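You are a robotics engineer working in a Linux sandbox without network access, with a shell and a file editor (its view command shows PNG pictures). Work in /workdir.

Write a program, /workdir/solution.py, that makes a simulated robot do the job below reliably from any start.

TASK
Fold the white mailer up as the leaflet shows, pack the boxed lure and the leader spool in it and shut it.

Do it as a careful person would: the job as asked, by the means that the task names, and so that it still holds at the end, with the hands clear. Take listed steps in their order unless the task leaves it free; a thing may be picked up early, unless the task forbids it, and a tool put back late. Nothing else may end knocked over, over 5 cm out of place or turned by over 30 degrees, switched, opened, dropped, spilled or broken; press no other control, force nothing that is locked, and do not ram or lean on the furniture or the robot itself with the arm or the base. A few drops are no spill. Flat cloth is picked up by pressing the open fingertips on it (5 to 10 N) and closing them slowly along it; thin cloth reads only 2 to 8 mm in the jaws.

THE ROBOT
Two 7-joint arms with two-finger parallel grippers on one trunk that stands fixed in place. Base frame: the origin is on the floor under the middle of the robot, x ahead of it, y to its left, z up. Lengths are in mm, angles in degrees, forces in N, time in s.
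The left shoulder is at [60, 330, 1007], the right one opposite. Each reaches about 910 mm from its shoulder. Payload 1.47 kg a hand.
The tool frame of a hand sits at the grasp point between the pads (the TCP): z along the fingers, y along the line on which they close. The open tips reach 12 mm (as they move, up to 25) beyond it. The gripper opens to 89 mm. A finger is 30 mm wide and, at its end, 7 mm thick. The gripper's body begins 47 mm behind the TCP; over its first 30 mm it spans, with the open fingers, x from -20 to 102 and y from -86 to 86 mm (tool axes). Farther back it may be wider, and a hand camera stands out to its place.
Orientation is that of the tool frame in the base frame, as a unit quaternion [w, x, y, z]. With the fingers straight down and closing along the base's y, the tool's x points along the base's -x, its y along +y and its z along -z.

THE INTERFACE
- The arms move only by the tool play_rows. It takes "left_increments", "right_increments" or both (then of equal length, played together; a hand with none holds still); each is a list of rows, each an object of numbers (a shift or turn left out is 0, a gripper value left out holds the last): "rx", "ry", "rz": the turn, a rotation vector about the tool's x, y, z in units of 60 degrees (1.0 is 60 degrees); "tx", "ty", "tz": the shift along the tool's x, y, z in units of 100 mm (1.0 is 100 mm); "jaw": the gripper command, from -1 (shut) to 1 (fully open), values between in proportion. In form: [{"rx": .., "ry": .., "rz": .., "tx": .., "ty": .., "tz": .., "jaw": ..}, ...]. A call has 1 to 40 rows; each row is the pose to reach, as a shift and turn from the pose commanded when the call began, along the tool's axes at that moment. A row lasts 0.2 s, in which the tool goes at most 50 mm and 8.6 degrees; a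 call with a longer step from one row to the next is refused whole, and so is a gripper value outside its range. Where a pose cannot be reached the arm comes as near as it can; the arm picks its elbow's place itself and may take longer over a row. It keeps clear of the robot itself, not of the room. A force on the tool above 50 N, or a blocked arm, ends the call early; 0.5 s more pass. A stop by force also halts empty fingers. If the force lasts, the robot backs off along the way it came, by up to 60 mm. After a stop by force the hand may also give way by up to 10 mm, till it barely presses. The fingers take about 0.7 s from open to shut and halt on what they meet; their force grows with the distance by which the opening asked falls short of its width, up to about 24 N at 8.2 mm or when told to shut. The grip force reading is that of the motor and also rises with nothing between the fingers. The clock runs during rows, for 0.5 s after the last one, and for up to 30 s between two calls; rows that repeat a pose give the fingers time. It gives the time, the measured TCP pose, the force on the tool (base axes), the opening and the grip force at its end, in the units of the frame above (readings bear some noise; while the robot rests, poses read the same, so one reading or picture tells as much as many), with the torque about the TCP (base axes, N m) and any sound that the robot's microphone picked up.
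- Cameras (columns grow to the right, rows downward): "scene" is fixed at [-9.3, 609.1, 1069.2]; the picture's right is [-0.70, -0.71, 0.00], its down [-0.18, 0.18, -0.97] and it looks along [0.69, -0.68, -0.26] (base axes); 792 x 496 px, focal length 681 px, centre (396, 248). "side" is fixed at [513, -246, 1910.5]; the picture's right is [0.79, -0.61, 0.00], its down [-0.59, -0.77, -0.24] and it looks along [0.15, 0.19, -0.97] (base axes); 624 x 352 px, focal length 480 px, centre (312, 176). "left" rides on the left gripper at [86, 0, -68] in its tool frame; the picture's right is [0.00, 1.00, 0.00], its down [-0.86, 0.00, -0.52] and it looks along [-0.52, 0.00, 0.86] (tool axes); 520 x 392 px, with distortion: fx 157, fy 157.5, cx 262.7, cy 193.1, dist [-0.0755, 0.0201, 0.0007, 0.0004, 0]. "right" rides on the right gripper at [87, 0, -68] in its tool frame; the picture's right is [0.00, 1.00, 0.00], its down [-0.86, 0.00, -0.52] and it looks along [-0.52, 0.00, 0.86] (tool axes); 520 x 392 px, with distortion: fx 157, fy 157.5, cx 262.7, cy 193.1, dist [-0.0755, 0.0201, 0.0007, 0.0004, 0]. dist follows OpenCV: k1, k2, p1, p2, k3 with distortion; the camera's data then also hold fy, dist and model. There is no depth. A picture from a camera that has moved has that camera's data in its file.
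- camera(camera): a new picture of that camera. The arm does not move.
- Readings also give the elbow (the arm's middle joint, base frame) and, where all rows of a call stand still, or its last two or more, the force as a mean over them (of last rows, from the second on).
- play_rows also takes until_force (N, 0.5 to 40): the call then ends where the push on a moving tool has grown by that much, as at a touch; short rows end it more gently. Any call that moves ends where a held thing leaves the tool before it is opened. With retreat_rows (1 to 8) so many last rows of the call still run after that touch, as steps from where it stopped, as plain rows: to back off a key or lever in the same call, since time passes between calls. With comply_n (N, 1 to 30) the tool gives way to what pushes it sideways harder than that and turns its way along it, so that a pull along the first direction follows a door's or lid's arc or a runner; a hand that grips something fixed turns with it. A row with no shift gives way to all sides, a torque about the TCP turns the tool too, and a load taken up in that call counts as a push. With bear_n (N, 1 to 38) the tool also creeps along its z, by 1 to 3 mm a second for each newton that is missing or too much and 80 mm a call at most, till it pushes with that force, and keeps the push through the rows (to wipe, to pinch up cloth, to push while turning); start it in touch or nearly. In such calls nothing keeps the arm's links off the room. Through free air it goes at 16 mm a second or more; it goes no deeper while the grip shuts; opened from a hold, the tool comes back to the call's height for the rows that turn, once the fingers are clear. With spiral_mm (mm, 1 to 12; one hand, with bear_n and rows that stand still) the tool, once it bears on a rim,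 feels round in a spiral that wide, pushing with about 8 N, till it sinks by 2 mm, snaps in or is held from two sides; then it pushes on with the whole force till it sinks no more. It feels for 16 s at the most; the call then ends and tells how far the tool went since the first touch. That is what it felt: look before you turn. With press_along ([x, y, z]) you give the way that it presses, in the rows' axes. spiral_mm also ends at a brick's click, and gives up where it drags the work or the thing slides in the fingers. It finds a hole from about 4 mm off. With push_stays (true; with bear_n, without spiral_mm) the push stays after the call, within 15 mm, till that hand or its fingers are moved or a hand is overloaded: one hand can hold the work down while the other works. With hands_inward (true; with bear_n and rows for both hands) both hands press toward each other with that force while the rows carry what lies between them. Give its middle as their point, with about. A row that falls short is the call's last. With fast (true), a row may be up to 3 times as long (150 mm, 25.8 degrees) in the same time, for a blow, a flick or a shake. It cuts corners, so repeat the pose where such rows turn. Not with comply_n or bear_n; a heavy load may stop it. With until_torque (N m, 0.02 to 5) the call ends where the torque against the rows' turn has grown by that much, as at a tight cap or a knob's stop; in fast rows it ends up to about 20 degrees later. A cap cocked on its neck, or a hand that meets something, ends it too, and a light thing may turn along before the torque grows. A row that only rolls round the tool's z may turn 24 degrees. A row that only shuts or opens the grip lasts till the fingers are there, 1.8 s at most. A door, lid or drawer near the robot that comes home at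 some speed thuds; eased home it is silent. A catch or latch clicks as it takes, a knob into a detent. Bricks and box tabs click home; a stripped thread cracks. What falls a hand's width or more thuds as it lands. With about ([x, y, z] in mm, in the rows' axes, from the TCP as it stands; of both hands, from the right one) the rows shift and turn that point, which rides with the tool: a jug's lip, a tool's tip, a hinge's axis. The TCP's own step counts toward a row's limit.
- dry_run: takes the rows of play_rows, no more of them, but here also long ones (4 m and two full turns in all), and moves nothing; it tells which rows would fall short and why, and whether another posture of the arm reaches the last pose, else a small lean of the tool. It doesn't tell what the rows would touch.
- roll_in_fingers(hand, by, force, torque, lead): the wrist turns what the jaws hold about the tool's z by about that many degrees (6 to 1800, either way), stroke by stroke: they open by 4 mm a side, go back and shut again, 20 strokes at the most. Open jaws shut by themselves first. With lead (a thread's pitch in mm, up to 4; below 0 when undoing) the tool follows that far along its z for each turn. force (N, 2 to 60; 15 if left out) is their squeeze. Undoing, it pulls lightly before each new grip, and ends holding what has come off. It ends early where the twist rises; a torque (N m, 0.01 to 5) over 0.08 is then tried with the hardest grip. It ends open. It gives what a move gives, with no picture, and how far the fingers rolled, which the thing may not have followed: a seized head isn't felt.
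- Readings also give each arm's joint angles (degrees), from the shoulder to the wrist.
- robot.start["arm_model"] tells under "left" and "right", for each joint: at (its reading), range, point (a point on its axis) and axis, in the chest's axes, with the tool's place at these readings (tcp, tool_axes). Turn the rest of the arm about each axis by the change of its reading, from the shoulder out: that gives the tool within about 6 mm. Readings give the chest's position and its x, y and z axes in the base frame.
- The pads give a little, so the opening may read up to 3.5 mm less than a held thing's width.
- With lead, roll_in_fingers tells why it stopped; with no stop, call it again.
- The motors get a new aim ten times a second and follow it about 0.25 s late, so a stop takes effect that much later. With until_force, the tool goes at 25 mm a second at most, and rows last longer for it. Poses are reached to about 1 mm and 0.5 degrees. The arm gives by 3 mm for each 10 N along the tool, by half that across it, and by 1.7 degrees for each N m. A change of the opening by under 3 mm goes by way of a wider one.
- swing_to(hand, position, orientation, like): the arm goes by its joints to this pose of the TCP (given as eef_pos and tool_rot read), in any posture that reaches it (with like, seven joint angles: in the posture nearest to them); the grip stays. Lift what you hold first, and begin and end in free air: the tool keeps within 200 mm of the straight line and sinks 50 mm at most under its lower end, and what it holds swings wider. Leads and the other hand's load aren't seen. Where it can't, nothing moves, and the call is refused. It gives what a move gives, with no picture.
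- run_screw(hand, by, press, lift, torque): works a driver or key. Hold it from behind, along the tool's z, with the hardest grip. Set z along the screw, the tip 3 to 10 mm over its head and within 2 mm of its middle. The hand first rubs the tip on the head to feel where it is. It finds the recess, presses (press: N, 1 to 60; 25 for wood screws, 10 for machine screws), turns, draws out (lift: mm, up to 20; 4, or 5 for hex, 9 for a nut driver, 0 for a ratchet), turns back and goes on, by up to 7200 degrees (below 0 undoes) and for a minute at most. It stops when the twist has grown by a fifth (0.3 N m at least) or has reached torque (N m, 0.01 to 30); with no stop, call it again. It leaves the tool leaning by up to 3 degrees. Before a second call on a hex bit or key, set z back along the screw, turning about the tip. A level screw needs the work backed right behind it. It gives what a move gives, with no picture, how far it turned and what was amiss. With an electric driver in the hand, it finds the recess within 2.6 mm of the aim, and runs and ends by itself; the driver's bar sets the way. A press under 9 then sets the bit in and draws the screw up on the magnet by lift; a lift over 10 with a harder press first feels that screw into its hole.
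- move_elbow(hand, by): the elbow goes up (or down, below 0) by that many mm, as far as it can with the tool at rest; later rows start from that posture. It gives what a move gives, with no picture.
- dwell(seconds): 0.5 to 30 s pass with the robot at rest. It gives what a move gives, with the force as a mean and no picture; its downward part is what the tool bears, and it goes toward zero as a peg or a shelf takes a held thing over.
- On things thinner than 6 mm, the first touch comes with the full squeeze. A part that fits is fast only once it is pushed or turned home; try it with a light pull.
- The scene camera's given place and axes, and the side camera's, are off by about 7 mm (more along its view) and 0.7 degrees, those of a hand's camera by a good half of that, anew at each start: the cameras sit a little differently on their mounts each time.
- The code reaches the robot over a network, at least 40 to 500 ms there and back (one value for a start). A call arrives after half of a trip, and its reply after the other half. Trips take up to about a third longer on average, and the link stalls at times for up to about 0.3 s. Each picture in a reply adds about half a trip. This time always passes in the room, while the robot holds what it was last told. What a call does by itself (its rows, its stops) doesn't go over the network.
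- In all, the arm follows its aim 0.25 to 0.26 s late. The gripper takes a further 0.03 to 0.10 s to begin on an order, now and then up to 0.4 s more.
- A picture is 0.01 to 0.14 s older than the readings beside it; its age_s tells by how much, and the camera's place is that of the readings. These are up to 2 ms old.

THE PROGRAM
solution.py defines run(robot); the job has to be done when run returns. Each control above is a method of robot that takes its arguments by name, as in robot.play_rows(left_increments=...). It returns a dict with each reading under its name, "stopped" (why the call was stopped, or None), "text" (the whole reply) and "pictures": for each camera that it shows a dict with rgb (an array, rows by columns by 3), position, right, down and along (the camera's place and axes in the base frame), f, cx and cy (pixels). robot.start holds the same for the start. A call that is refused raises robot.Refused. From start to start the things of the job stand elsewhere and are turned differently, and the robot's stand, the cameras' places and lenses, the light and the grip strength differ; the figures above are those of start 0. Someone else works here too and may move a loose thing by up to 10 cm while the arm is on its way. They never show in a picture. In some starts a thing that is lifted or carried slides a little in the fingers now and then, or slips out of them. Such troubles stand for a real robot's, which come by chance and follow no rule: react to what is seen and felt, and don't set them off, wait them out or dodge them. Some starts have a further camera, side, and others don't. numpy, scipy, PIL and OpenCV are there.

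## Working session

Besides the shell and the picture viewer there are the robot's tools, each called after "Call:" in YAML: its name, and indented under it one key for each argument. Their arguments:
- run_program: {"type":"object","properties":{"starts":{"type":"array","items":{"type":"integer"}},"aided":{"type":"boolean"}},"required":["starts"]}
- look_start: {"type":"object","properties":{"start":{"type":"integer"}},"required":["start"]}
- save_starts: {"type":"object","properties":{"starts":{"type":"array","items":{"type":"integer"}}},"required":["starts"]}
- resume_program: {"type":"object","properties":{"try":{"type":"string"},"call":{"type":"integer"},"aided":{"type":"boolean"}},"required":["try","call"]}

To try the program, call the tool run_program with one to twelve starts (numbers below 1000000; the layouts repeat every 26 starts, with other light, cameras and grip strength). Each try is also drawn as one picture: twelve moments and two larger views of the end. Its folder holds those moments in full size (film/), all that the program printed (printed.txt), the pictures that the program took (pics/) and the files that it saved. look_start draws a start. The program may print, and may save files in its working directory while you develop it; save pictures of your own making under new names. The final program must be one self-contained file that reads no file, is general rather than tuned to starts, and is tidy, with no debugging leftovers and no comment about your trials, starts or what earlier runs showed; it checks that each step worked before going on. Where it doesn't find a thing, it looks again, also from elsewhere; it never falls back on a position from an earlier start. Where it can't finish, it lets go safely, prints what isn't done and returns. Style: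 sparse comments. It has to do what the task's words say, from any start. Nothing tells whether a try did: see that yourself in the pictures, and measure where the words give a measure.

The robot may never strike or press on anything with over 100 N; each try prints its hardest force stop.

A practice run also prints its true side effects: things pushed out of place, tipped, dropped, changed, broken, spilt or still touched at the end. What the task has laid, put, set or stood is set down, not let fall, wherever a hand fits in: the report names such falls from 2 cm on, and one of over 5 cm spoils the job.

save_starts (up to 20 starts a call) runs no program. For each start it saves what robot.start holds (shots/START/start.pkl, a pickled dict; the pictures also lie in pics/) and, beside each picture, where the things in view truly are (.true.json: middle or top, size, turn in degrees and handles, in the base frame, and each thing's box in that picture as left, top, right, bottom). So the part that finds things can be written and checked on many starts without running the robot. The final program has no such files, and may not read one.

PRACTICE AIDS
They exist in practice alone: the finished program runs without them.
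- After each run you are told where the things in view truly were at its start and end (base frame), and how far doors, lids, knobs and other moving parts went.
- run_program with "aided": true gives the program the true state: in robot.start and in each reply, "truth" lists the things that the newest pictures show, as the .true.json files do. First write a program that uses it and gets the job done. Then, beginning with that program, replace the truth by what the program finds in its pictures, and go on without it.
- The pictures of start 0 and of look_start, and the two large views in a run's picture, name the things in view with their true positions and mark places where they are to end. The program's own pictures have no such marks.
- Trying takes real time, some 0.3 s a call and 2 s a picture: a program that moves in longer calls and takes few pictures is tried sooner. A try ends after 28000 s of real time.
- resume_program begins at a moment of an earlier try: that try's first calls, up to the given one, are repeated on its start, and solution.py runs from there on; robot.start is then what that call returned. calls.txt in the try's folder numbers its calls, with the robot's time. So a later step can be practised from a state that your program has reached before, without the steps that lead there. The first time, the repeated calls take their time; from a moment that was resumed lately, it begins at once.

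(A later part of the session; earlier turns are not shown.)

View /tmp/a.png

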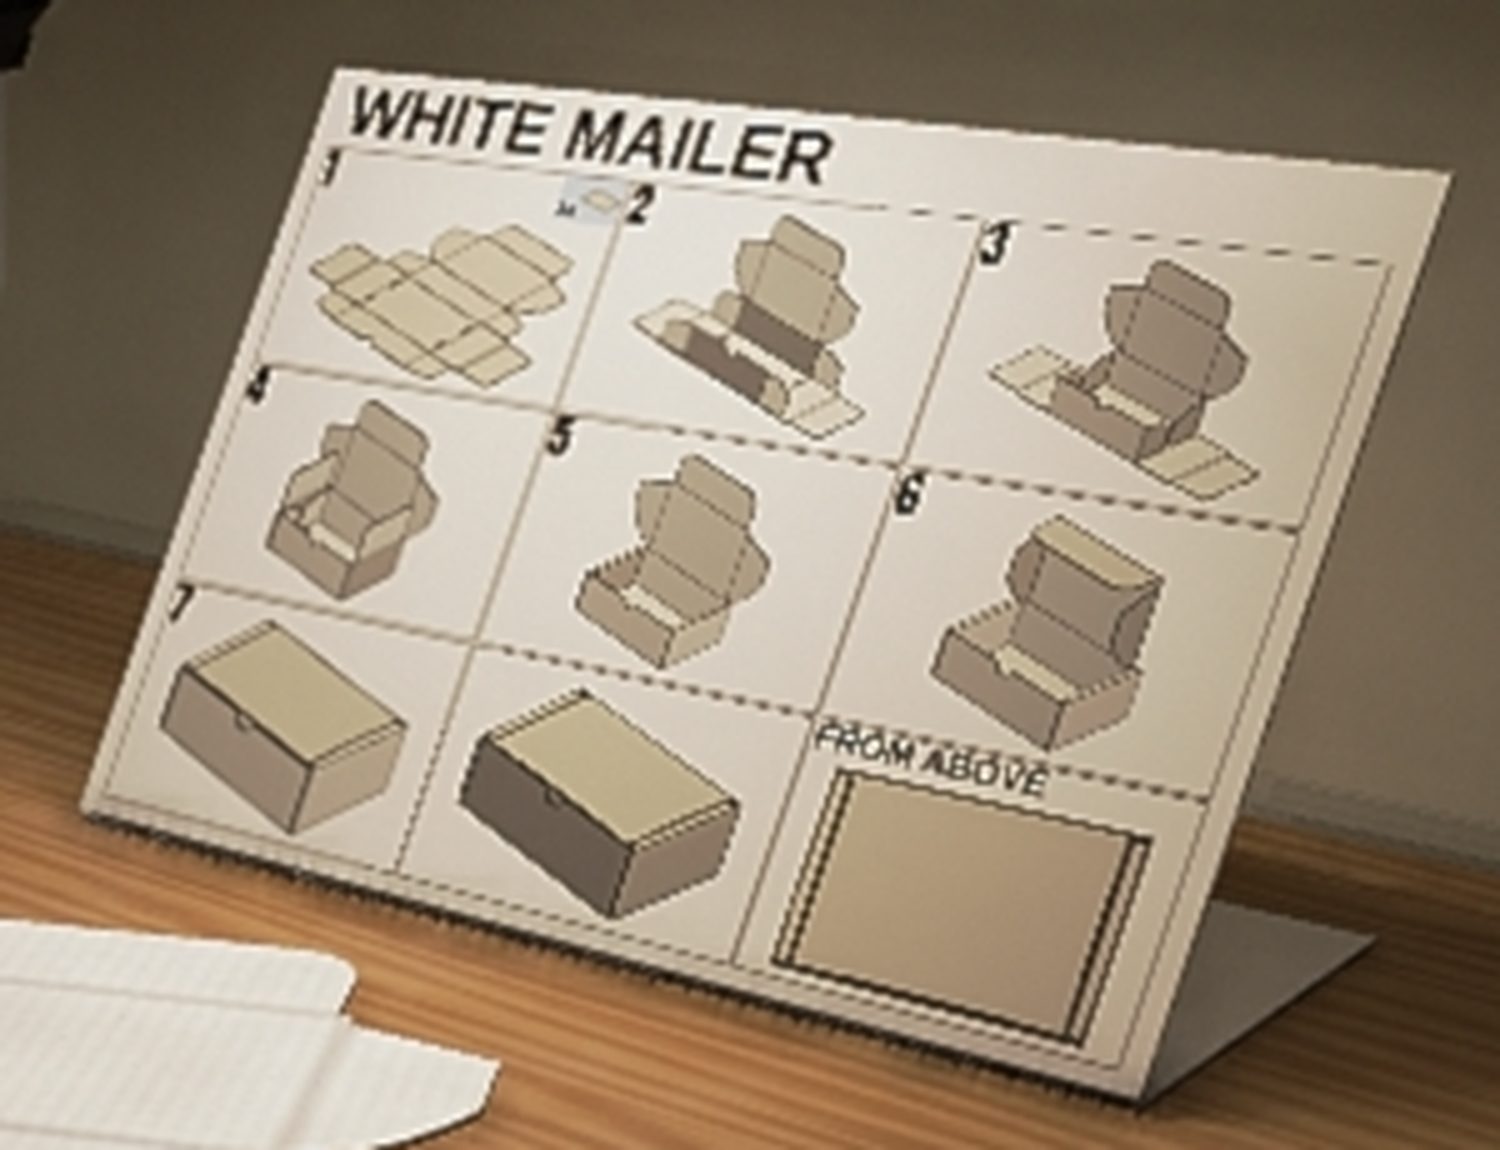

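View /tmp/m_side0.png

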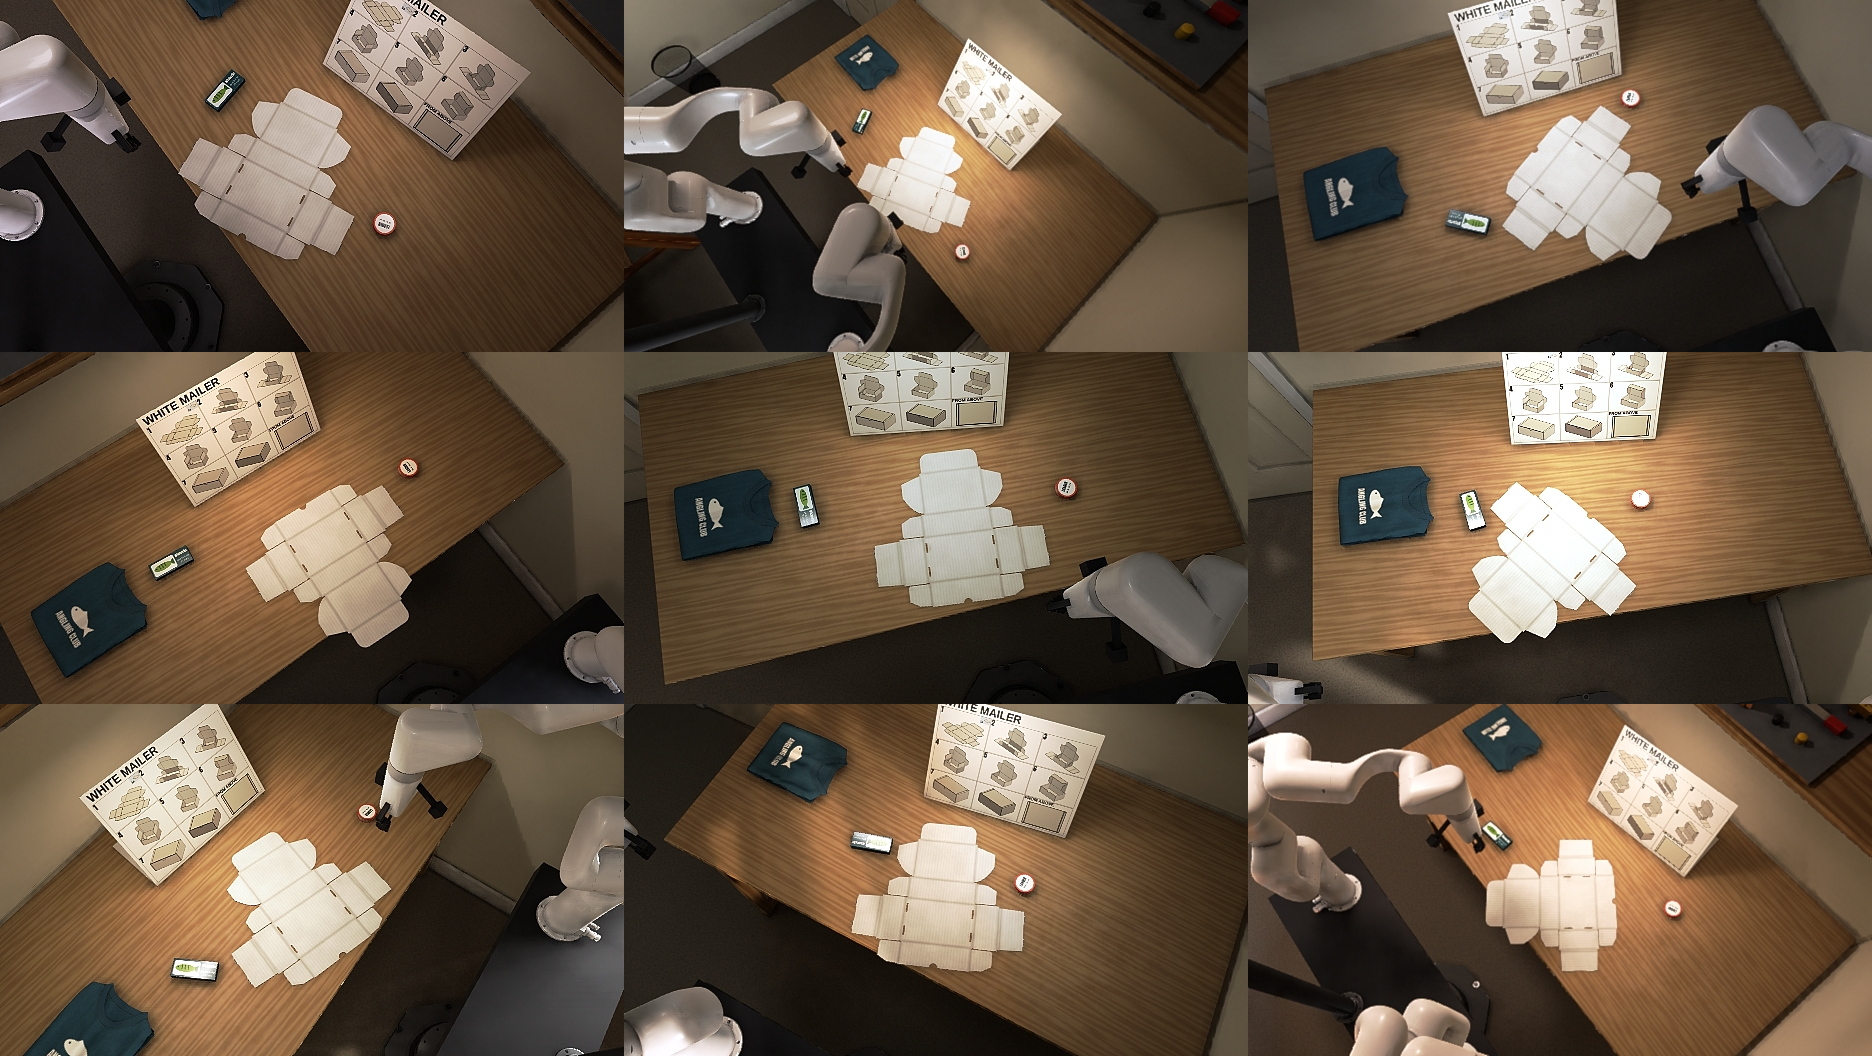

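View /tmp/m_side1.png

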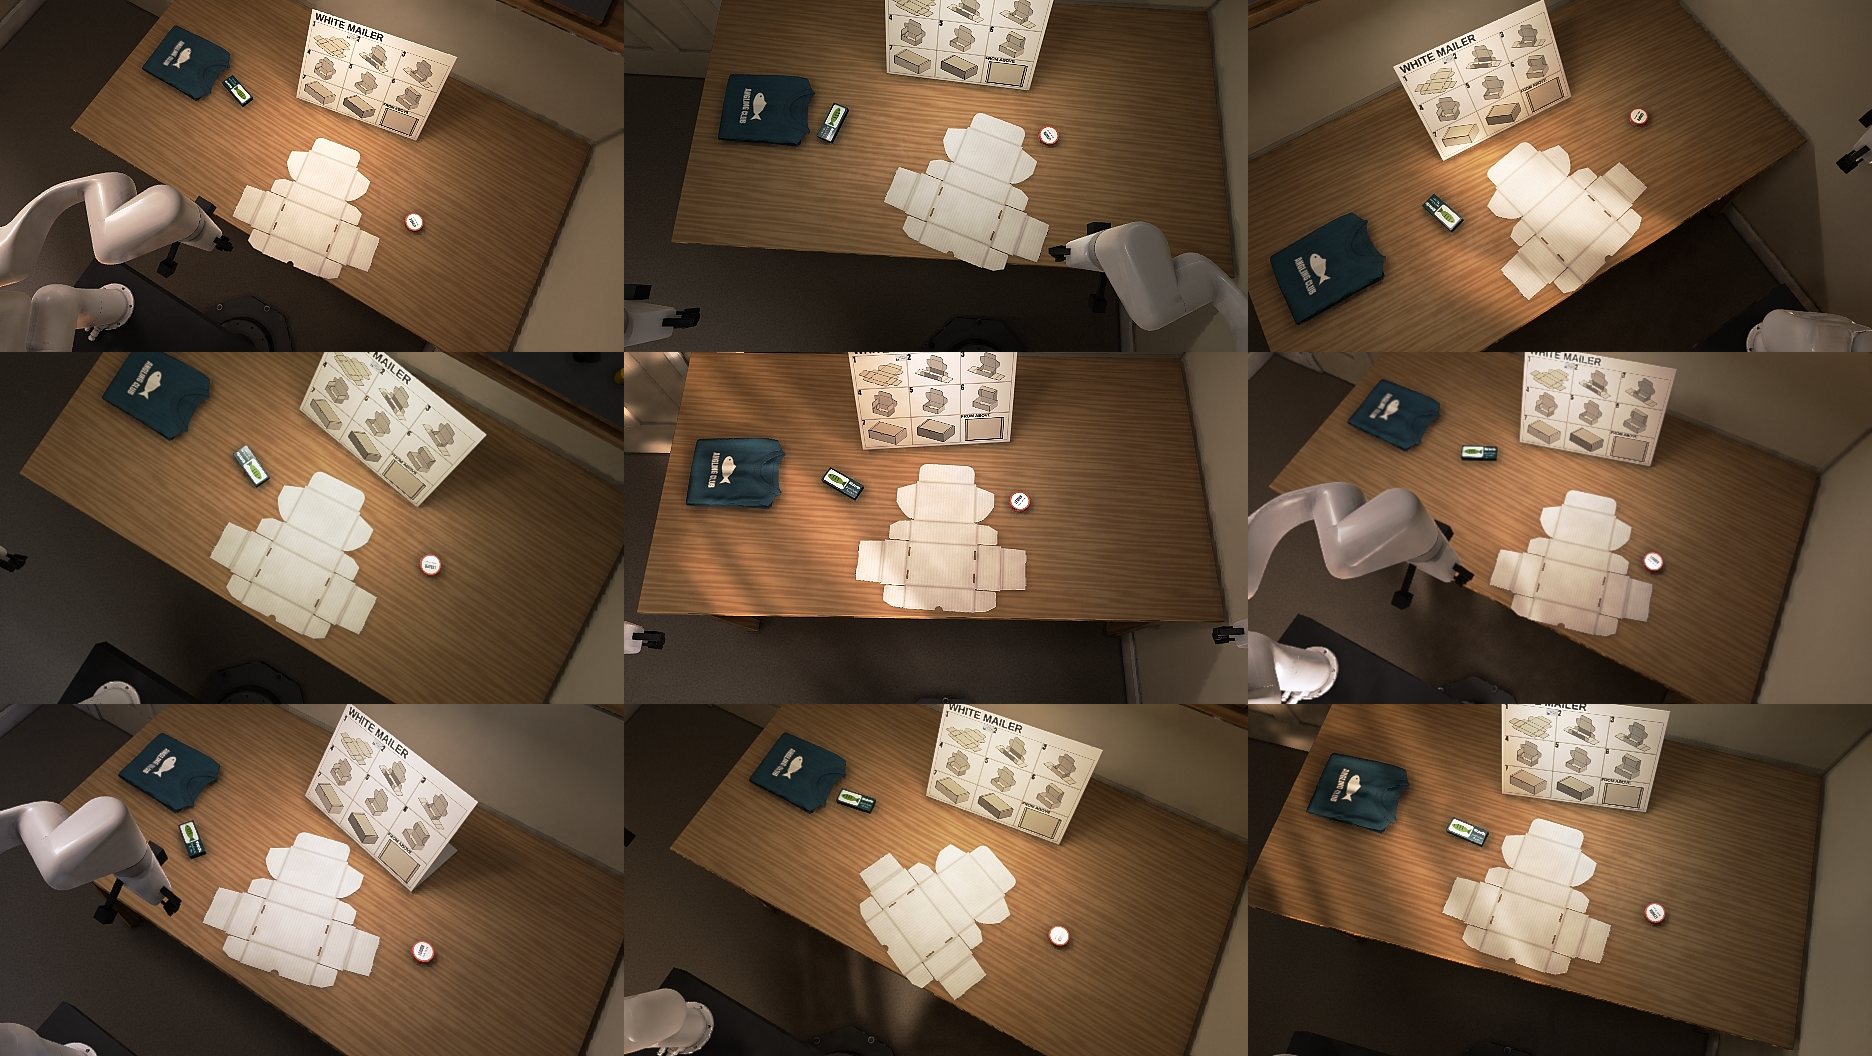

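View /tmp/m_side2.png

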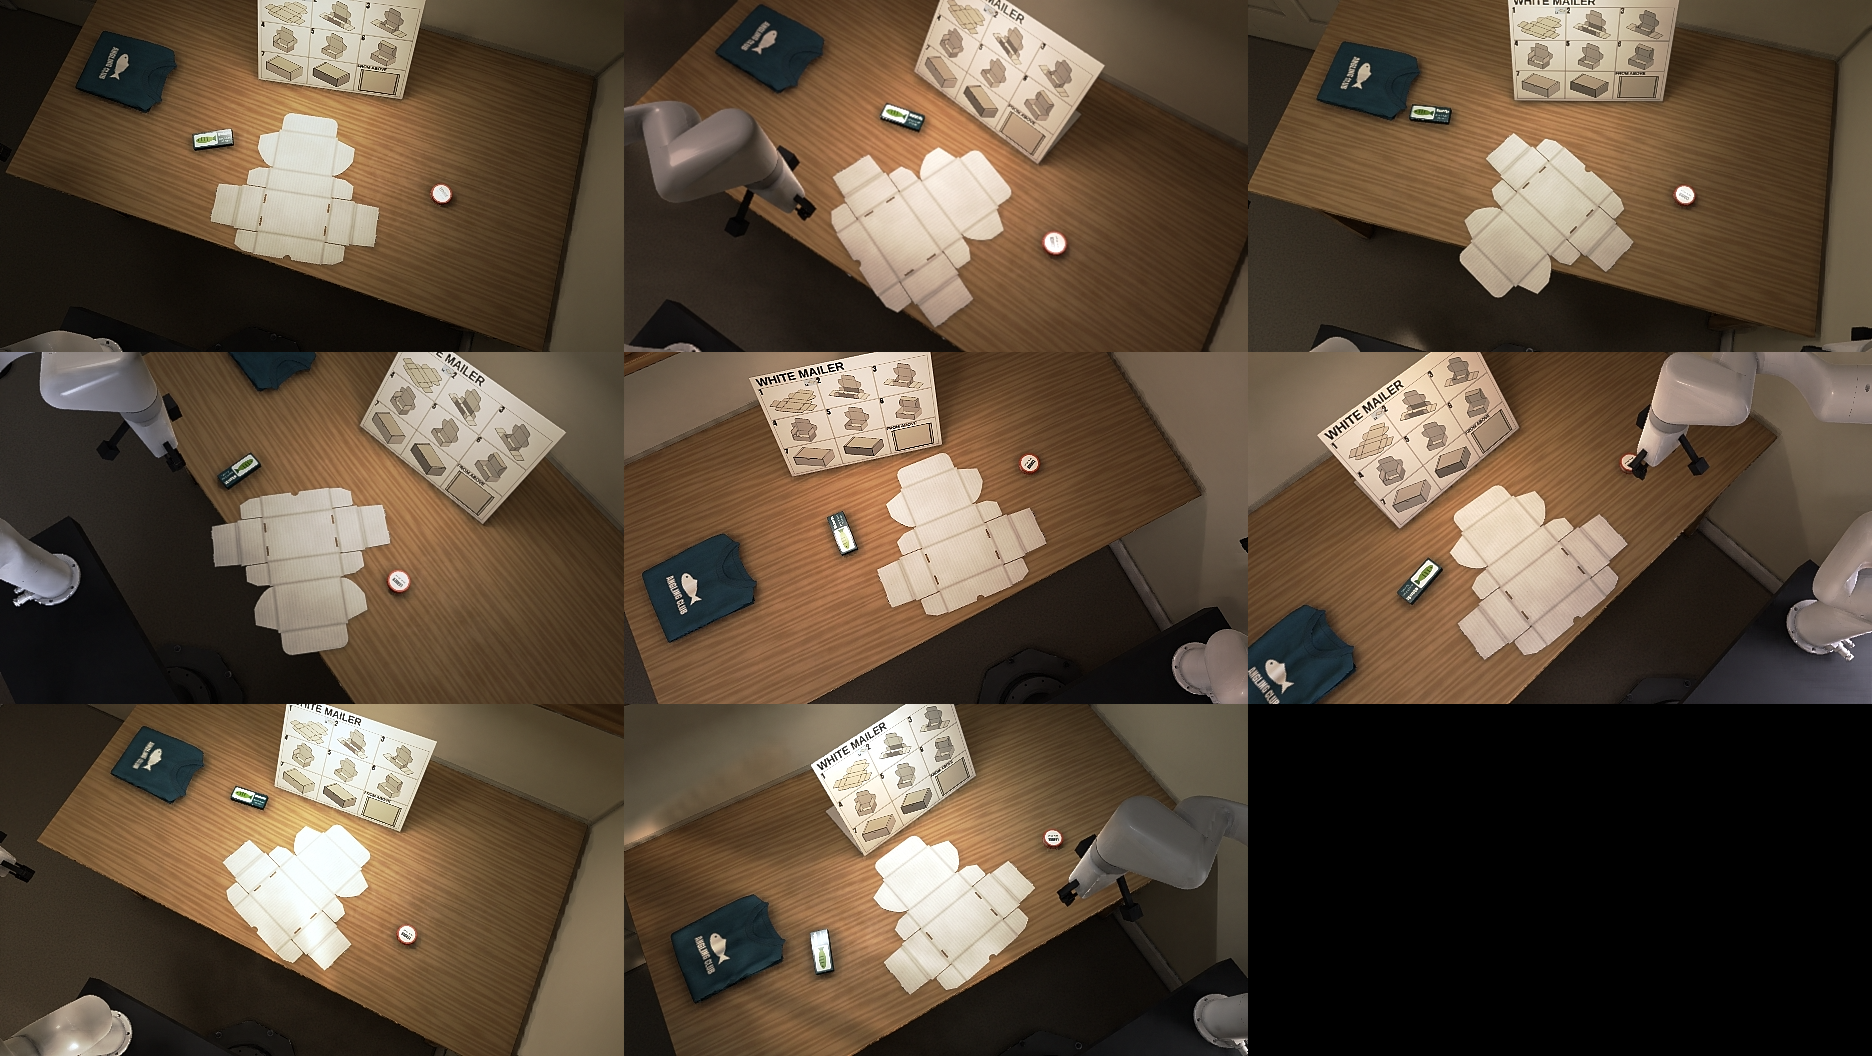

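```bash
cd /workdir; python3 - <<'E'
import json,glob,numpy as np
from collections import defaultdict
D=defaultdict(list)
for i in range(26):
    T={}
    for f in glob.glob(f'shots/{i}/pics/*.true.json'):
        for t in json.load(open(f))['things']: T[t['name']]=t
    m=T['white mailer']; a=np.radians(m['yaw']); c=np.array(m['centre'])
    R=np.array([[np.cos(a),-np.sin(a),0],[np.sin(a),np.cos(a),0],[0,0,1]])
    for n,t in T.items():
        if 'pivot' in t:
            h=R.T@(np.array(t['handles'][0])-c) if 'handles' in t else np.zeros(3)
            D[n].append(np.r_[R.T@(np.array(t['centre'])-c),R.T@(np.array(t['pivot'])-c),R.T@np.array(t['axis']),h,t['shut_open']])
    if 'teal t-shirt' in T: print(T['teal t-shirt'])
np.set_printoptions(precision=1,suppress=True,linewidth=200)
for n,v in D.items(): print(f'{n:32s}',len(v),np.mean(v,0))
E
pip list 2>/dev/null
```

```text
{'name': 'teal t-shirt', 'centre': [819.0, 555.0, 751.0], 'corners': [[721.0, 666.0, 750.0], [714.0, 442.0, 749.0], [920.0, 443.0, 747.0], [913.0, 664.0, 754.0]], 'top_z': 772.0, 'box': [188, 242, 265, 289]}
white mailer left inner wall     7 [-191.3    0.3    0.  -161.2    0.2    0.    -0.     1.     0.  -213.5    0.3    0.    90.     0. ]
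white mailer left wall top       7 [-157.9    0.2    0.  -154.3    0.2    0.    -0.     1.     0.     0.     0.     0.    90.     0. ]
white mailer left outer wall     9 [-123.9    0.3    0.   -93.4    0.2    0.     0.     1.     0.     0.     0.     0.    90.     0. ]
white mailer left front ear      9 [-116.2  -88.2    0.   -90.   -90.5    0.     0.     1.     0.  -136.9  -84.2    0.    90.     0. ]
white mailer left back ear       9 [-115.8   88.2    0.   -89.8   90.4    0.    -0.     1.     0.  -136.8   84.5    0.    90.     0. ]
white mailer front wall          12 [ -0.1 -89.3   0.   -0.1 -59.    0.   -1.    0.    0.    0.    0.    0.   90.    0. ]
white mailer left lid wing       6 [-104.7  178.3    0.   -82.   175.8    0.    -0.     1.     0.  -126.1  190.5    0.    90.     0. ]
white mailer back wall           12 [-0.  89.6  0.   0.1 59.   0.   1.  -0.   0.   0.   0.   0.  90.   0. ]
white mailer right front ear     9 [116.1 -88.3   0.   89.9 -90.5   0.   -0.   -1.    0.  136.9 -84.7   0.   90.    0. ]
white mailer right outer wall    10 [124.3  -0.4   0.   93.2  -0.2   0.   -0.   -1.    0.    0.    0.    0.   90.    0. ]
white mailer right wall top      9 [158.1  -0.4   0.  154.4  -0.3   0.   -0.   -1.    0.    0.    0.    0.   90.    0. ]
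white mailer lid                 6 [  0.3 177.2   0.    0.3 119.8   0.    1.   -0.    0.    0.    0.    0.   90.    0. ]
white mailer tuck flap           3 [  0.6 261.5   0.    0.6 234.3   0.    1.   -0.    0.    0.8 280.3   0.   90.    0. ]
white mailer right lid wing      6 [105.1 177.8   0.   82.2 175.7   0.   -0.   -1.    0.  126.4 190.1   0.   90.    0. ]
white mailer right back ear      9 [116.3  88.    0.   90.1  90.    0.   -0.   -1.    0.  137.   83.8   0.   90.    0. ]
white mailer right inner wall    7 [191.1  -0.6   0.  161.1  -0.9   0.   -0.   -1.    0.  213.6  -0.7   0.   90.    0. ]
```

```bash
mkdir -p /workdir/dev; cd /workdir/dev; cat > lib0.py <<'E'
import numpy as np, cv2, pickle, json
from scipy.spatial.transform import Rotation as Rot, Slerp
np.set_printoptions(precision=1, suppress=True, linewidth=200)
def unit(v):
    v=np.asarray(v,float); return v/np.linalg.norm(v)
def frame(z,x):
    z=unit(z); x=np.asarray(x,float); x=unit(x-z*(x@z)); return np.c_[x,np.cross(z,x),z]
def rotm(axis,deg): return Rot.from_rotvec(unit(axis)*np.radians(deg)).as_matrix()
def q2m(q): return Rot.from_quat([q[1],q[2],q[3],q[0]]).as_matrix()
def m2q(R):
    q=Rot.from_matrix(R).as_quat(); return [float(q[3]),float(q[0]),float(q[1]),float(q[2])]
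DOWN=frame([0,0,-1],[-1,0,0])
class Bot:
    def __init__(s,robot):
        s.r=robot; s.last=robot.start; s.cmd={}; s.jaw={}; s.n=0
        for h in ('left','right'):
            s.cmd[h]=s.pose(h); s.jaw[h]=float(np.clip(s.last[h+'_gripper_width']/44.5-1,-1,1))
    def pose(s,h): return np.array(s.last[h+'_eef_pos'],float),q2m(s.last[h+'_tool_rot'])
    def force(s,h): return np.array(s.last[h+'_contact_force'])
    def rows(s,h,way,speed,turn):
        p,R=s.cmd[h]; j=s.jaw[h]; out=[]
        for w in way:
            p2=p if w[0] is None else np.asarray(w[0],float); R2=R if len(w)<2 or w[1] is None else w[1]
            j2=j if len(w)<3 or w[2] is None else w[2]/44.5-1
            rv=Rot.from_matrix(R.T@R2).as_rotvec()
            n=max(1,int(np.ceil(np.linalg.norm(p2-p)/speed)),int(np.ceil(np.degrees(np.linalg.norm(rv))/turn)), int(np.ceil(abs(j2-j)/.6)))
            for i in range(1,n+1):
                out.append((p+(p2-p)*i/n,R@Rot.from_rotvec(rv*i/n).as_matrix(),j+(j2-j)*i/n))
            p,R,j=p2,R2,j2
        return out
    def go(s,left=None,right=None,speed=30,turn=8,**kw):
        T={h:s.rows(h,w,speed,turn) for h,w in (('left',left),('right',right)) if w}
        n=max(len(t) for t in T.values())
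        for h in T: T[h]+= [T[h][-1]]*(n-len(T[h]))
        for a in range(0,n,40):
            args={}
            for h,t in T.items():
                p0,R0=s.cmd[h]; rows=[]
                for p,R,j in t[a:a+40]:
                    d=R0.T@(p-p0)/100; rv=np.degrees(Rot.from_matrix(R0.T@R).as_rotvec())/60
                    rows.append(dict(tx=float(d[0]),ty=float(d[1]),tz=float(d[2]),rx=float(rv[0]),ry=float(rv[1]),rz=float(rv[2]),jaw=float(np.clip(j,-1,1))))
                args[h+'_increments']=rows
            s.last=s.r.play_rows(**args,**kw); s.n+=1
            for h,t in T.items():
                p,R,j=t[a:a+40][-1]; s.jaw[h]=j
                if s.last['stopped'] or 'bear_n' in kw or 'comply_n' in kw: s.cmd[h]=s.pose(h)
                else:
                    s.cmd[h]=(p,R)
                    e=np.linalg.norm(s.pose(h)[0]-p)
                    if e>6: print('  !! short',h,round(e,1),s.last['text'][:300])
            if s.last['stopped']:
                print('  stopped:',s.last['stopped']); break
        return s.last
    def show(s,tag=''):
        L=s.last
        print(f"[{s.n}] {tag} t={L['time']}",*[f"| {h[0]} {np.array(L[h+'_eef_pos'])} F{s.force(h)} w{L[h+'_gripper_width']}" for h in ('left','right')], L.get('sound',''))
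    def cam(s,c,name=None):
        r=s.r.camera(camera=c); s.n+=1; s.last=r
        p=r['pictures'][c]
        if name: pickle.dump((p,r.get('truth'),{k:v for k,v in r.items() if k not in('pictures','truth')}),open(name+'.pkl','wb'))
        return p
def things(t):
    if isinstance(t,dict): t=t.get('things',t)
    return {x['name']:x for x in t}
E
cat > e1.py <<'E'
def run(robot):
    b=Bot(robot)
    print(type(robot.start['truth']), str(robot.start['truth'])[:300])
    T=things(robot.start['truth']); m=T['white mailer']
    a=np.radians(m['yaw']); c=np.array(m['centre']); U=np.array([np.cos(a),np.sin(a),0]); V=np.array([-U[1],U[0],0]); Z=np.array([0,0,1.])
    P=lambda u,v,z: np.r_[c[:2],740]+u*U+v*V+z*Z
    Rc=frame([-0.52,0,-0.86],[-1,0,0])
    r=b.go(left=[(P(0,60,220),Rc,0)])
    print(r.keys()); print(r['text']); print(r['pictures'].keys())
    b.cam('left','top0')
    for i,(u,v) in enumerate([(-130,0),(0,200),(130,0),(0,-40)]):
        b.go(left=[(P(u,v,70),Rc,0)]); b.show()
        b.cam('left',f'top{i+1}')
    b.go(left=[([480,70,950],frame([0,-1,-.6],[0,0,1]),89)],right=[([500,-60,960],frame([0,0,-1],[0,-1,0]),89)])
    b.show(); b.cam('left','g1'); b.cam('scene','g1s')
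    b.go(right=[(None,None,0),(None,)]); b.cam('left','g2'); b.cam('scene','g2s')
    b.go(right=[([500,-60,960],frame([0,0,-1],[-1,0,0]),0)]); b.cam('left','g3');b.cam('scene','g3s')
    print(b.last['text'])
E
cat lib0.py e1.py > ../solution.py
```

```text
(no output)
```

Call:
run_program:
  starts: [0]
  aided: true

```text
start 0: the program ran to its end; ended at 27 s after 19 calls; force stops 0; side effects: none; picture: runs/003_start0/film.png
truly, at the start (base frame, mm): white mailer middle [568.0, 0.0, 741.0], turned -65.0 degrees; boxed lure middle [649.0, 284.0, 749.0], turned 15.0 degrees; white mailer inside top [572.0, 2.0, 743.0], turned -65.0 degrees; leader spool middle [753.0, -236.0, 748.0], turned 122.0 degrees; white mailer left inner wall middle [488.0, 174.0, 741.0], turned to 0.0 degrees (shut 90.0, open 0.0); white mailer left wall top middle [502.0, 143.0, 741.0], turned to 0.0 degrees (shut 90.0, open 0.0); white mailer left outer wall middle [516.0, 113.0, 741.0], turned to -0.0 degrees (shut 90.0, open 0.0); white mailer left front ear middle [439.0, 69.0, 741.0], turned to -0.0 degrees (shut 90.0, open 0.0); white mailer left back ear middle [599.0, 142.0, 741.0], turned to 0.0 degrees (shut 90.0, open 0.0); white mailer front wall middle [487.0, -37.0, 741.0], turned to 0.0 degrees (shut 90.0, open 0.0); white mailer left lid wing middle [686.0, 170.0, 741.0], turned to 0.0 degrees (shut 90.0, open 0.0); white mailer back wall middle [649.0, 38.0, 741.0], turned to -0.0 degrees (shut 90.0, open 0.0)
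truly, at the end (base frame, mm): white mailer middle [568.0, 0.0, 741.0], turned -65.0 degrees; boxed lure middle [649.0, 284.0, 749.0], turned 15.0 degrees; white mailer inside top [572.0, 2.0, 743.0], turned -65.0 degrees; leader spool middle [753.0, -236.0, 748.0], turned 122.0 degrees; white mailer front wall middle [487.0, -37.0, 741.0], turned to 0.0 degrees (shut 90.0, open 0.0); white mailer left front ear middle [439.0, 69.0, 741.0], turned to -0.0 degrees (shut 90.0, open 0.0); white mailer right front ear middle [536.0, -142.0, 741.0], turned to -0.0 degrees (shut 90.0, open 0.0); white mailer left inner wall middle [488.0, 174.0, 741.0], turned to 0.0 degrees (shut 90.0, open 0.0); white mailer left wall top middle [502.0, 143.0, 741.0], turned to 0.0 degrees (shut 90.0, open 0.0); white mailer right outer wall middle [620.0, -113.0, 741.0], turned to -0.0 degrees (shut 90.0, open 0.0); white mailer left outer wall middle [516.0, 113.0, 741.0], turned to -0.0 degrees (shut 90.0, open 0.0); white mailer right wall top middle [634.0, -143.0, 741.0], turned to 0.0 degrees (shut 90.0, open 0.0); white mailer back wall middle [649.0, 38.0, 741.0], turned to -0.0 degrees (shut 90.0, open 0.0); white mailer right inner wall middle [648.0, -173.0, 741.0], turned to 0.0 degrees (shut 90.0, open 0.0); white mailer right back ear middle [697.0, -68.0, 741.0], turned to 0.0 degrees (shut 90.0, open 0.0); white mailer left back ear middle [599.0, 142.0, 741.0], turned to 0.0 degrees (shut 90.0, open 0.0)
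truly, parts that move: white mailer left inner wall turns from 90 (shut) to 0 (open) degrees: 0 at the start, 0 to 0 on the way, 0 at the end; white mailer left wall top turns from 90 (shut) to 0 (open) degrees: 0 at the start, 0 to 0 on the way, 0 at the end; white mailer left outer wall turns from 90 (shut) to 0 (open) degrees: -0 at the start, -0 to -0 on the way, -0 at the end; white mailer left front ear turns from 90 (shut) to 0 (open) degrees: -0 at the start, -0 to -0 on the way, -0 at the end; white mailer left back ear turns from 90 (shut) to 0 (open) degrees: 0 at the start, 0 to 0 on the way, 0 at the end; white mailer front wall turns from 90 (shut) to 0 (open) degrees: 0 at the start, 0 to 0 on the way, 0 at the end; white mailer left lid wing turns from 90 (shut) to 0 (open) degrees: 0 at the start, 0 to 0 on the way, 0 at the end; white mailer back wall turns from 90 (shut) to 0 (open) degrees: -0 at the start, -0 to -0 on the way, -0 at the end
, -0.01]
right_gripper_width: 88.8
right_gripper_force: 0.1
right_joint angles: [-51.9, -15.4, 8.4, 114.8, 2.3, 80.4, 135.9]
right_elbow: [49.4, -303.3, 1303.8]
left joints allow a turn about the tool's z of: [20.0, -330.0]
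chest position: [0.0, 0.0, 1007.0]
chest axes: [[1.0, 0.0, 0.0], [0.0, 1.0, 0.0], [0.0, 0.0, 1.0]]
dict_keys([])
  !! short left 45.6 time: 5.5
left_eef_pos: [488.2, 155.5, 816.7]
left_tool_rot: [-0.217, -0.001, 0.976, -0.002]
left_contact_force: [-0.5, -0.1, 0.4]
left_ft_torque: [-0.02, 0.01, -0.03]
left_gripper_width: 0.0
left_gripper_force: 17.3
left_joint angles: [27.0, 28.4, -9.9, 103.5, 12.7, 73.1, -169.0]
left_elbow: [229.0
[3]  t=5.5 | l [488.2 155.5 816.7] F[-0.5 -0.1  0.4] w0.0 | r [ 357.4 -598.2 1075.7] F[-0.5 -0.6 -0.5] w88.8 
  !! short left 120.8 time: 8.0
left_eef_pos: [641.7, 134.9, 832.3]
left_tool_rot: [-0.216, -0.001, 0.976, 0.0]
left_contact_force: [0.8, 0.4, -0.6]
left_ft_torque: [0.02, -0.02, 0.01]
left_gripper_width: 0.0
left_gripper_force: 17.8
left_joint angles: [17.3, 71.6, -7.3, 25.1, 13.2, 107.6, -165.1]
left_elbow: [341.3, 245
[5]  t=8.0 | l [641.7 134.9 832.3] F[ 0.8  0.4 -0.6] w0.0 | r [ 357.5 -598.2 1075.7] F[ 0.1  0.3 -0.4] w88.8 
  !! short left 117.6 time: 10.7
left_eef_pos: [516.7, -67.9, 817.2]
left_tool_rot: [-0.217, -0.001, 0.976, 0.001]
left_contact_force: [0.5, 1.1, -0.4]
left_ft_torque: [-0.04, 0.01, -0.01]
left_gripper_width: 0.0
left_gripper_force: 17.5
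left_joint angles: [34.8, 55.6, 1.2, 57.2, 13.1, 88.1, -147.0]
left_elbow: [280.6, 1
[7]  t=10.7 | l [516.7 -67.9 817.2] F[ 0.5  1.1 -0.4] w0.0 | r [ 357.4 -598.2 1075.8] F[-0.1  0.4 -0.2] w88.8 
  !! short left 117.7 time: 12.8
left_eef_pos: [424.9, 32.4, 808.0]
left_tool_rot: [-0.216, -0.001, 0.976, 0.0]
left_contact_force: [0.0, 0.0, 0.0]
left_ft_torque: [-0.01, 0.02, 0.02]
left_gripper_width: 0.0
left_gripper_force: 17.6
left_joint angles: [31.8, 28.0, 1.5, 105.6, 13.8, 68.2, -154.3]
left_elbow: [216.9, 233.4
[9]  t=12.8 | l [424.9  32.4 808. ] F[0. 0. 0.] w0.0 | r [ 357.3 -598.4 1075.8] F[0.1 0.1 0.9] w88.8 
  !! short left 131.5 time: 17.8
left_eef_pos: [358.4, 119.5, 942.2]
left_tool_rot: [-0.314, -0.596, 0.633, -0.382]
left_contact_force: [0.1, -0.2, -0.7]
left_ft_torque: [0.0, -0.03, 0.03]
left_gripper_width: 88.8
left_gripper_force: 0.0
left_joint angles: [15.6, -23.8, -8.2, 158.8, 71.7, 58.6, -134.4]
left_elbow: [-5.8,
[11]  t=17.8 | l [358.4 119.5 942.2] F[ 0.1 -0.2 -0.7] w88.8 | r [501.2 -60.3 959.2] F[ 0.   0.1 -0.3] w88.8 
taken
```

```bash
cd /workdir; ls runs runs/003_start0 runs/003_start0/*/; head -c 3500 runs/003_start0/printed.txt; cat runs/003_start0/calls.txt | cut -c1-300
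```

```text
runs:
003_start0

runs/003_start0:
calls.txt
film
film.png
g1.pkl
g1s.pkl
g2.pkl
g2s.pkl
g3.pkl
g3s.pkl
pics
printed.txt
solution.py
top0.pkl
top1.pkl
top2.pkl
top3.pkl
top4.pkl

runs/003_start0/film/:
00_0s.png
01_6s.png
02_6s.png
03_11s.png
04_18s.png
05_18s.png
06_18s.png
07_18s.png
08_22s.png
09_27s.png
10_27s.png
11_27s.png

runs/003_start0/pics/:
000_left.json
000_left.png
000_right.json
000_right.png
000_scene.json
000_scene.png
000_side.json
000_side.png
002_left.json
002_left.png
005_left.json
005_left.png
007_left.json
007_left.png
010_left.json
010_left.png
012_left.json
012_left.png
015_left.json
015_left.png
016_scene.json
016_scene.png
018_left.json
018_left.png
019_scene.json
019_scene.png
021_left.json
021_left.png
022_scene.json
022_scene.png
<class 'list'> [{'name': 'white mailer', 'centre': [568.0, 0.0, 741.0], 'size': [186.0, 118.0, 3.0], 'yaw': -65.0, 'tilt': 0, 'foot_top_z': [740.0, 743.0]}, {'name': 'boxed lure', 'centre': [649.0, 284.0, 749.0], 'size': [110.0, 45.0, 18.0], 'yaw': 15.0, 'tilt': 0, 'foot_top_z': [740.0, 758.0]}, {'name': 'white ma
  !! short left 58.5 time: 2.8
left_eef_pos: [580.2, 62.4, 976.4]
left_tool_rot: [-0.217, -0.001, 0.976, -0.001]
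left_contact_force: [-0.8, -0.2, 0.4]
left_ft_torque: [-0.05, -0.06, -0.04]
left_gripper_width: 8.3
left_gripper_force: 0.1
left_joint angles: [23.8, 59.7, -6.1, 23.3, 15.8, 120.2, -155.0]
left_elbow: [316.9,
dict_keys(['stopped', 'text', 'time', 'left_eef_pos', 'left_tool_rot', 'left_contact_force', 'left_ft_torque', 'left_gripper_width', 'left_gripper_force', 'left_joint angles', 'left_elbow', 'left hand out of reach, approached as far as the arm can', 'right_eef_pos', 'right_tool_rot', 'right_contact_force', 'right_ft_torque', 'right_gripper_width', 'right_gripper_force', 'right_joint angles', 'right_elbow', "left joints allow a turn about the tool's z of", 'chest position', 'chest axes', 'truth', 'pictures'])
time: 2.8
left_eef_pos: [580.2, 62.4, 976.4]
left_tool_rot: [-0.217, -0.001, 0.976, -0.001]
left_contact_force: [-0.8, -0.2, 0.4]
left_ft_torque: [-0.05, -0.06, -0.04]
left_gripper_width: 8.3
left_gripper_force: 0.1
left_joint angles: [23.8, 59.7, -6.1, 23.3, 15.8, 120.2, -155.0]
left_elbow: [316.9, 222.8, 1109.9]
left hand out of reach, approached as far as the arm can: row 9 (row 9: the arm is stretched; short by 29.0 mm and 3.0 degrees)
right_eef_pos: [357.5, -598.2, 1075.8]
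right_tool_rot: [0.0, 0.0, 1.0, 0.0]
right_contact_force: [-0.4, 0.0, -1.0]
right_ft_torque: [0.02, -0.06, -0.01]
right_gripper_width: 88.8
right_gripper_force: 0.1
right_joint angles: [-51.9, -15.4, 8.4, 114.8, 2.3, 80.4, 135.9]
right_elbow: [49.4, -303.3, 1303.8]
left joints allow a turn about the tool's z of: [20.0, -330.0]
chest position: [0.0, 0.0, 1007.0]
chest axes: [[1.0, 0.0, 0.0], [0.0, 1.0, 0.0], [0.0, 0.0, 1.0]]
dict_keys([])
  !! short left 45.6 time: 5.5
left_eef_pos: [488.2, 155.5, 816.7]
left_tool_rot: [-0.217, -0.001, 0.976, -0.002]
left_contact_force: [-0.5, -0.1, 0.4]
left_ft_torque: [-0.02, 0.01, -0.03]
left_gripper_width: 0.0
left_gripper_force: 17.3
left_joint angles: [27.0, 28.4, -9.9, 103.5, 12.7, 73.1, -169.0]
left_elbow: [229.0
[3]  t=5.5 | l [488.2 155.5 816.7] F[-0.5 -0.1  0.4] w0.0 | r [ 357.4 -598.2 1075.7] F[-0.5 -0.6 -0.5] w88.8 
  !! short left 120.8 time: 8.0
left_eef_pos: [641.7, 134.9, 832.3]
left_tool_rot: [-0.216, -0.001, 0.976, 0.0]
left_contact_force: [0.8, 0.4, -0.6]
left_ft_torque: [0.02, -0.02, 0.01]
left_gripper_width: 0.0
left_gripper_force: 17.8
left_joint angles: [17.3, 71.6, -7.3, 25.1, 13.2, 107.6, -165.1]
left_elbow: [341.3, 245
[5]  t=8.0 | l [641.7 134.9 832.3] F[ 0.8  0.4 -0.6] w0.0 | r [ 357.5 -598.2 1075.7] F[ 0.1  0.3 -0.4] w88.8 
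  !! short left 117.6 time: 10.7
left_eef_pos: [516.7, -67.9, 817.2]
left_tool_rot: [-0.217, -0.001, 0.976, 0.001]
left_contact_force: [0.5, 1.1, -0.4]
left_ft_torque: [-0.04, 0.01, -0.01]
left_gripper_width: 0.0
left_gripper_force: 17.5
left_joint angles: [34.8, 55.6, 1.2, 57.2, 13.1, 88.1, -147.0]
left_elbow: [280.6, 1
[7]  t=10.7 | l [516.7 -67.9 817.2] F[ 0.5  1.1 -0.4] w0.0 | r [ 357.4 -598.2 1075.8] F[-0.1  0.4 -0.2] w88.8 
  !! short left 117.7 time: 12.8
left_eef_pos: [424.9, 32.4, 808.0]
left_tool_rot: [-0.216, -0.001, 0.976, 0.0]
left_contact1 2.8 s play_rows
2 3.0 s camera
3 5.5 s play_rows
4 5.7 s camera
5 8.0 s play_rows
6 8.2 s camera
7 10.7 s play_rows
8 10.9 s camera
9 12.8 s play_rows
10 13.0 s camera
11 17.8 s play_rows
12 18.0 s camera
13 18.4 s camera
14 21.2 s play_rows
15 21.4 s camera
16 21.8 s camera
17 26.2 s play_rows
18 26.4 s camera
19 26.8 s camera
```

View /workdir/runs/003_start0/film.png

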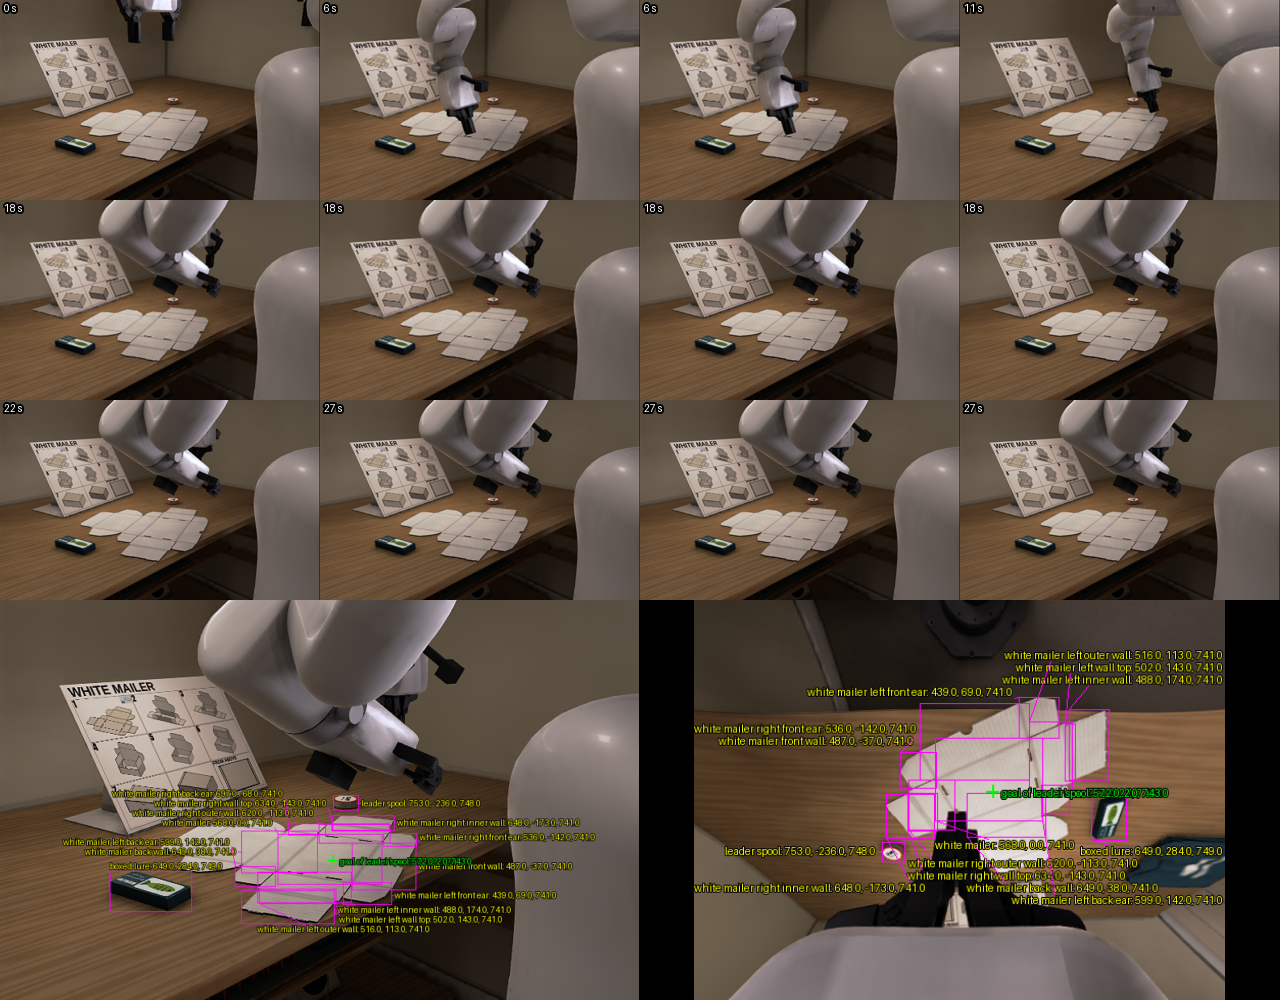

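```bash
cd /workdir/dev; cat > vis0.py <<'E'
import numpy as np, cv2, pickle
def project(p,X):
    D=np.asarray(X,float)-np.array(p['position'])
    z=D@np.array(p['along']); zz=np.maximum(z,1e-3)
    x=D@np.array(p['right'])/zz; y=D@np.array(p['down'])/zz
    ok=z>1
    if p.get('dist') is not None:
        k1,k2,p1,p2,k3=p['dist']; r2=x*x+y*y; ok&=r2<9
        g=1+k1*r2+k2*r2**2+k3*r2**3
        x,y=x*g+2*p1*x*y+p2*(r2+2*x*x), y*g+p1*(r2+2*y*y)+2*p2*x*y
    uv=np.stack([p['cx']+p['f']*x,p['cy']+p.get('fy',p['f'])*y],-1)
    uv[~ok]=-1e4
    return uv
def ortho(p,c,yaw,z,ur=(-250,250),vr=(-150,320),s=2):
    a=np.radians(yaw); U=np.array([np.cos(a),np.sin(a),0]); V=np.array([-U[1],U[0],0])
    u,v=np.meshgrid(np.arange(ur[0],ur[1],1/s),np.arange(vr[1],vr[0],-1/s))
    X=np.r_[c[:2],z]+u[...,None]*U+v[...,None]*V
    uv=project(p,X).astype(np.float32)
    return cv2.remap(p['rgb'],uv[...,0],uv[...,1],cv2.INTER_CUBIC)
E
python3 - <<'E'
import sys; sys.path.insert(0,'/workdir/dev')
from vis0 import *
import json,glob
from PIL import Image
# average of rectified side views, each aligned on the first
ims=[]
for i in range(26):
    s=pickle.load(open(f'/workdir/shots/{i}/start.pkl','rb'))
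    m=[t for t in json.load(open(f'/workdir/shots/{i}/pics/000_side.true.json'))['things'] if t['name']=='white mailer'][0]
    ims.append(ortho(s['pictures']['side'],np.array(m['centre']),m['yaw'],742.5).astype(np.float32))
ref=np.mean(ims,0)
for it in range(3):
    out=[]
    g0=cv2.GaussianBlur(ref[...,2],(0,0),[6,3,1.5][it])
    for im in ims:
        W=np.eye(2,3,dtype=np.float32)
        try: _,W=cv2.findTransformECC(g0,cv2.GaussianBlur(im[...,2],(0,0),[6,3,1.5][it]),W,cv2.MOTION_AFFINE,(3,40,1e-5))
        except Exception as e: print('x')
        out.append(cv2.warpAffine(im,W,im.shape[1::-1],flags=cv2.INTER_CUBIC+cv2.WARP_INVERSE_MAP))
    ims=out; ref=np.median(ims,0)
np.save('/tmp/ref.npy',ref)
r=np.clip(ref*1.25,0,255).astype(np.uint8)
r=cv2.resize(r,None,fx=1.5,fy=1.5,interpolation=cv2.INTER_CUBIC)
for u in range(-240,250,20):
    x=int((u+250)*3); cv2.line(r,(x,0),(x,8),(255,255,0)); cv2.putText(r,str(u),(x-14,22),0,.4,(255,255,0))
for v in range(-140,320,20):
    y=int((320-v)*3); cv2.line(r,(0,y),(8,y),(255,255,0)); cv2.putText(r,str(v),(10,y+4),0,.4,(255,255,0))
Image.fromarray(r).save('/tmp/a.png')
W=Image.new('RGB',(1560,392*2))
for i,n in enumerate(['top1','top3','top4','g1','g2','g3']):
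    W.paste(Image.fromarray(pickle.load(open(f'/workdir/runs/003_start0/{n}.pkl','rb'))[0]['rgb']),((i%3)*520,(i//3)*392))
W.save('/tmp/b.png')
E
```

```text
(no output)
```

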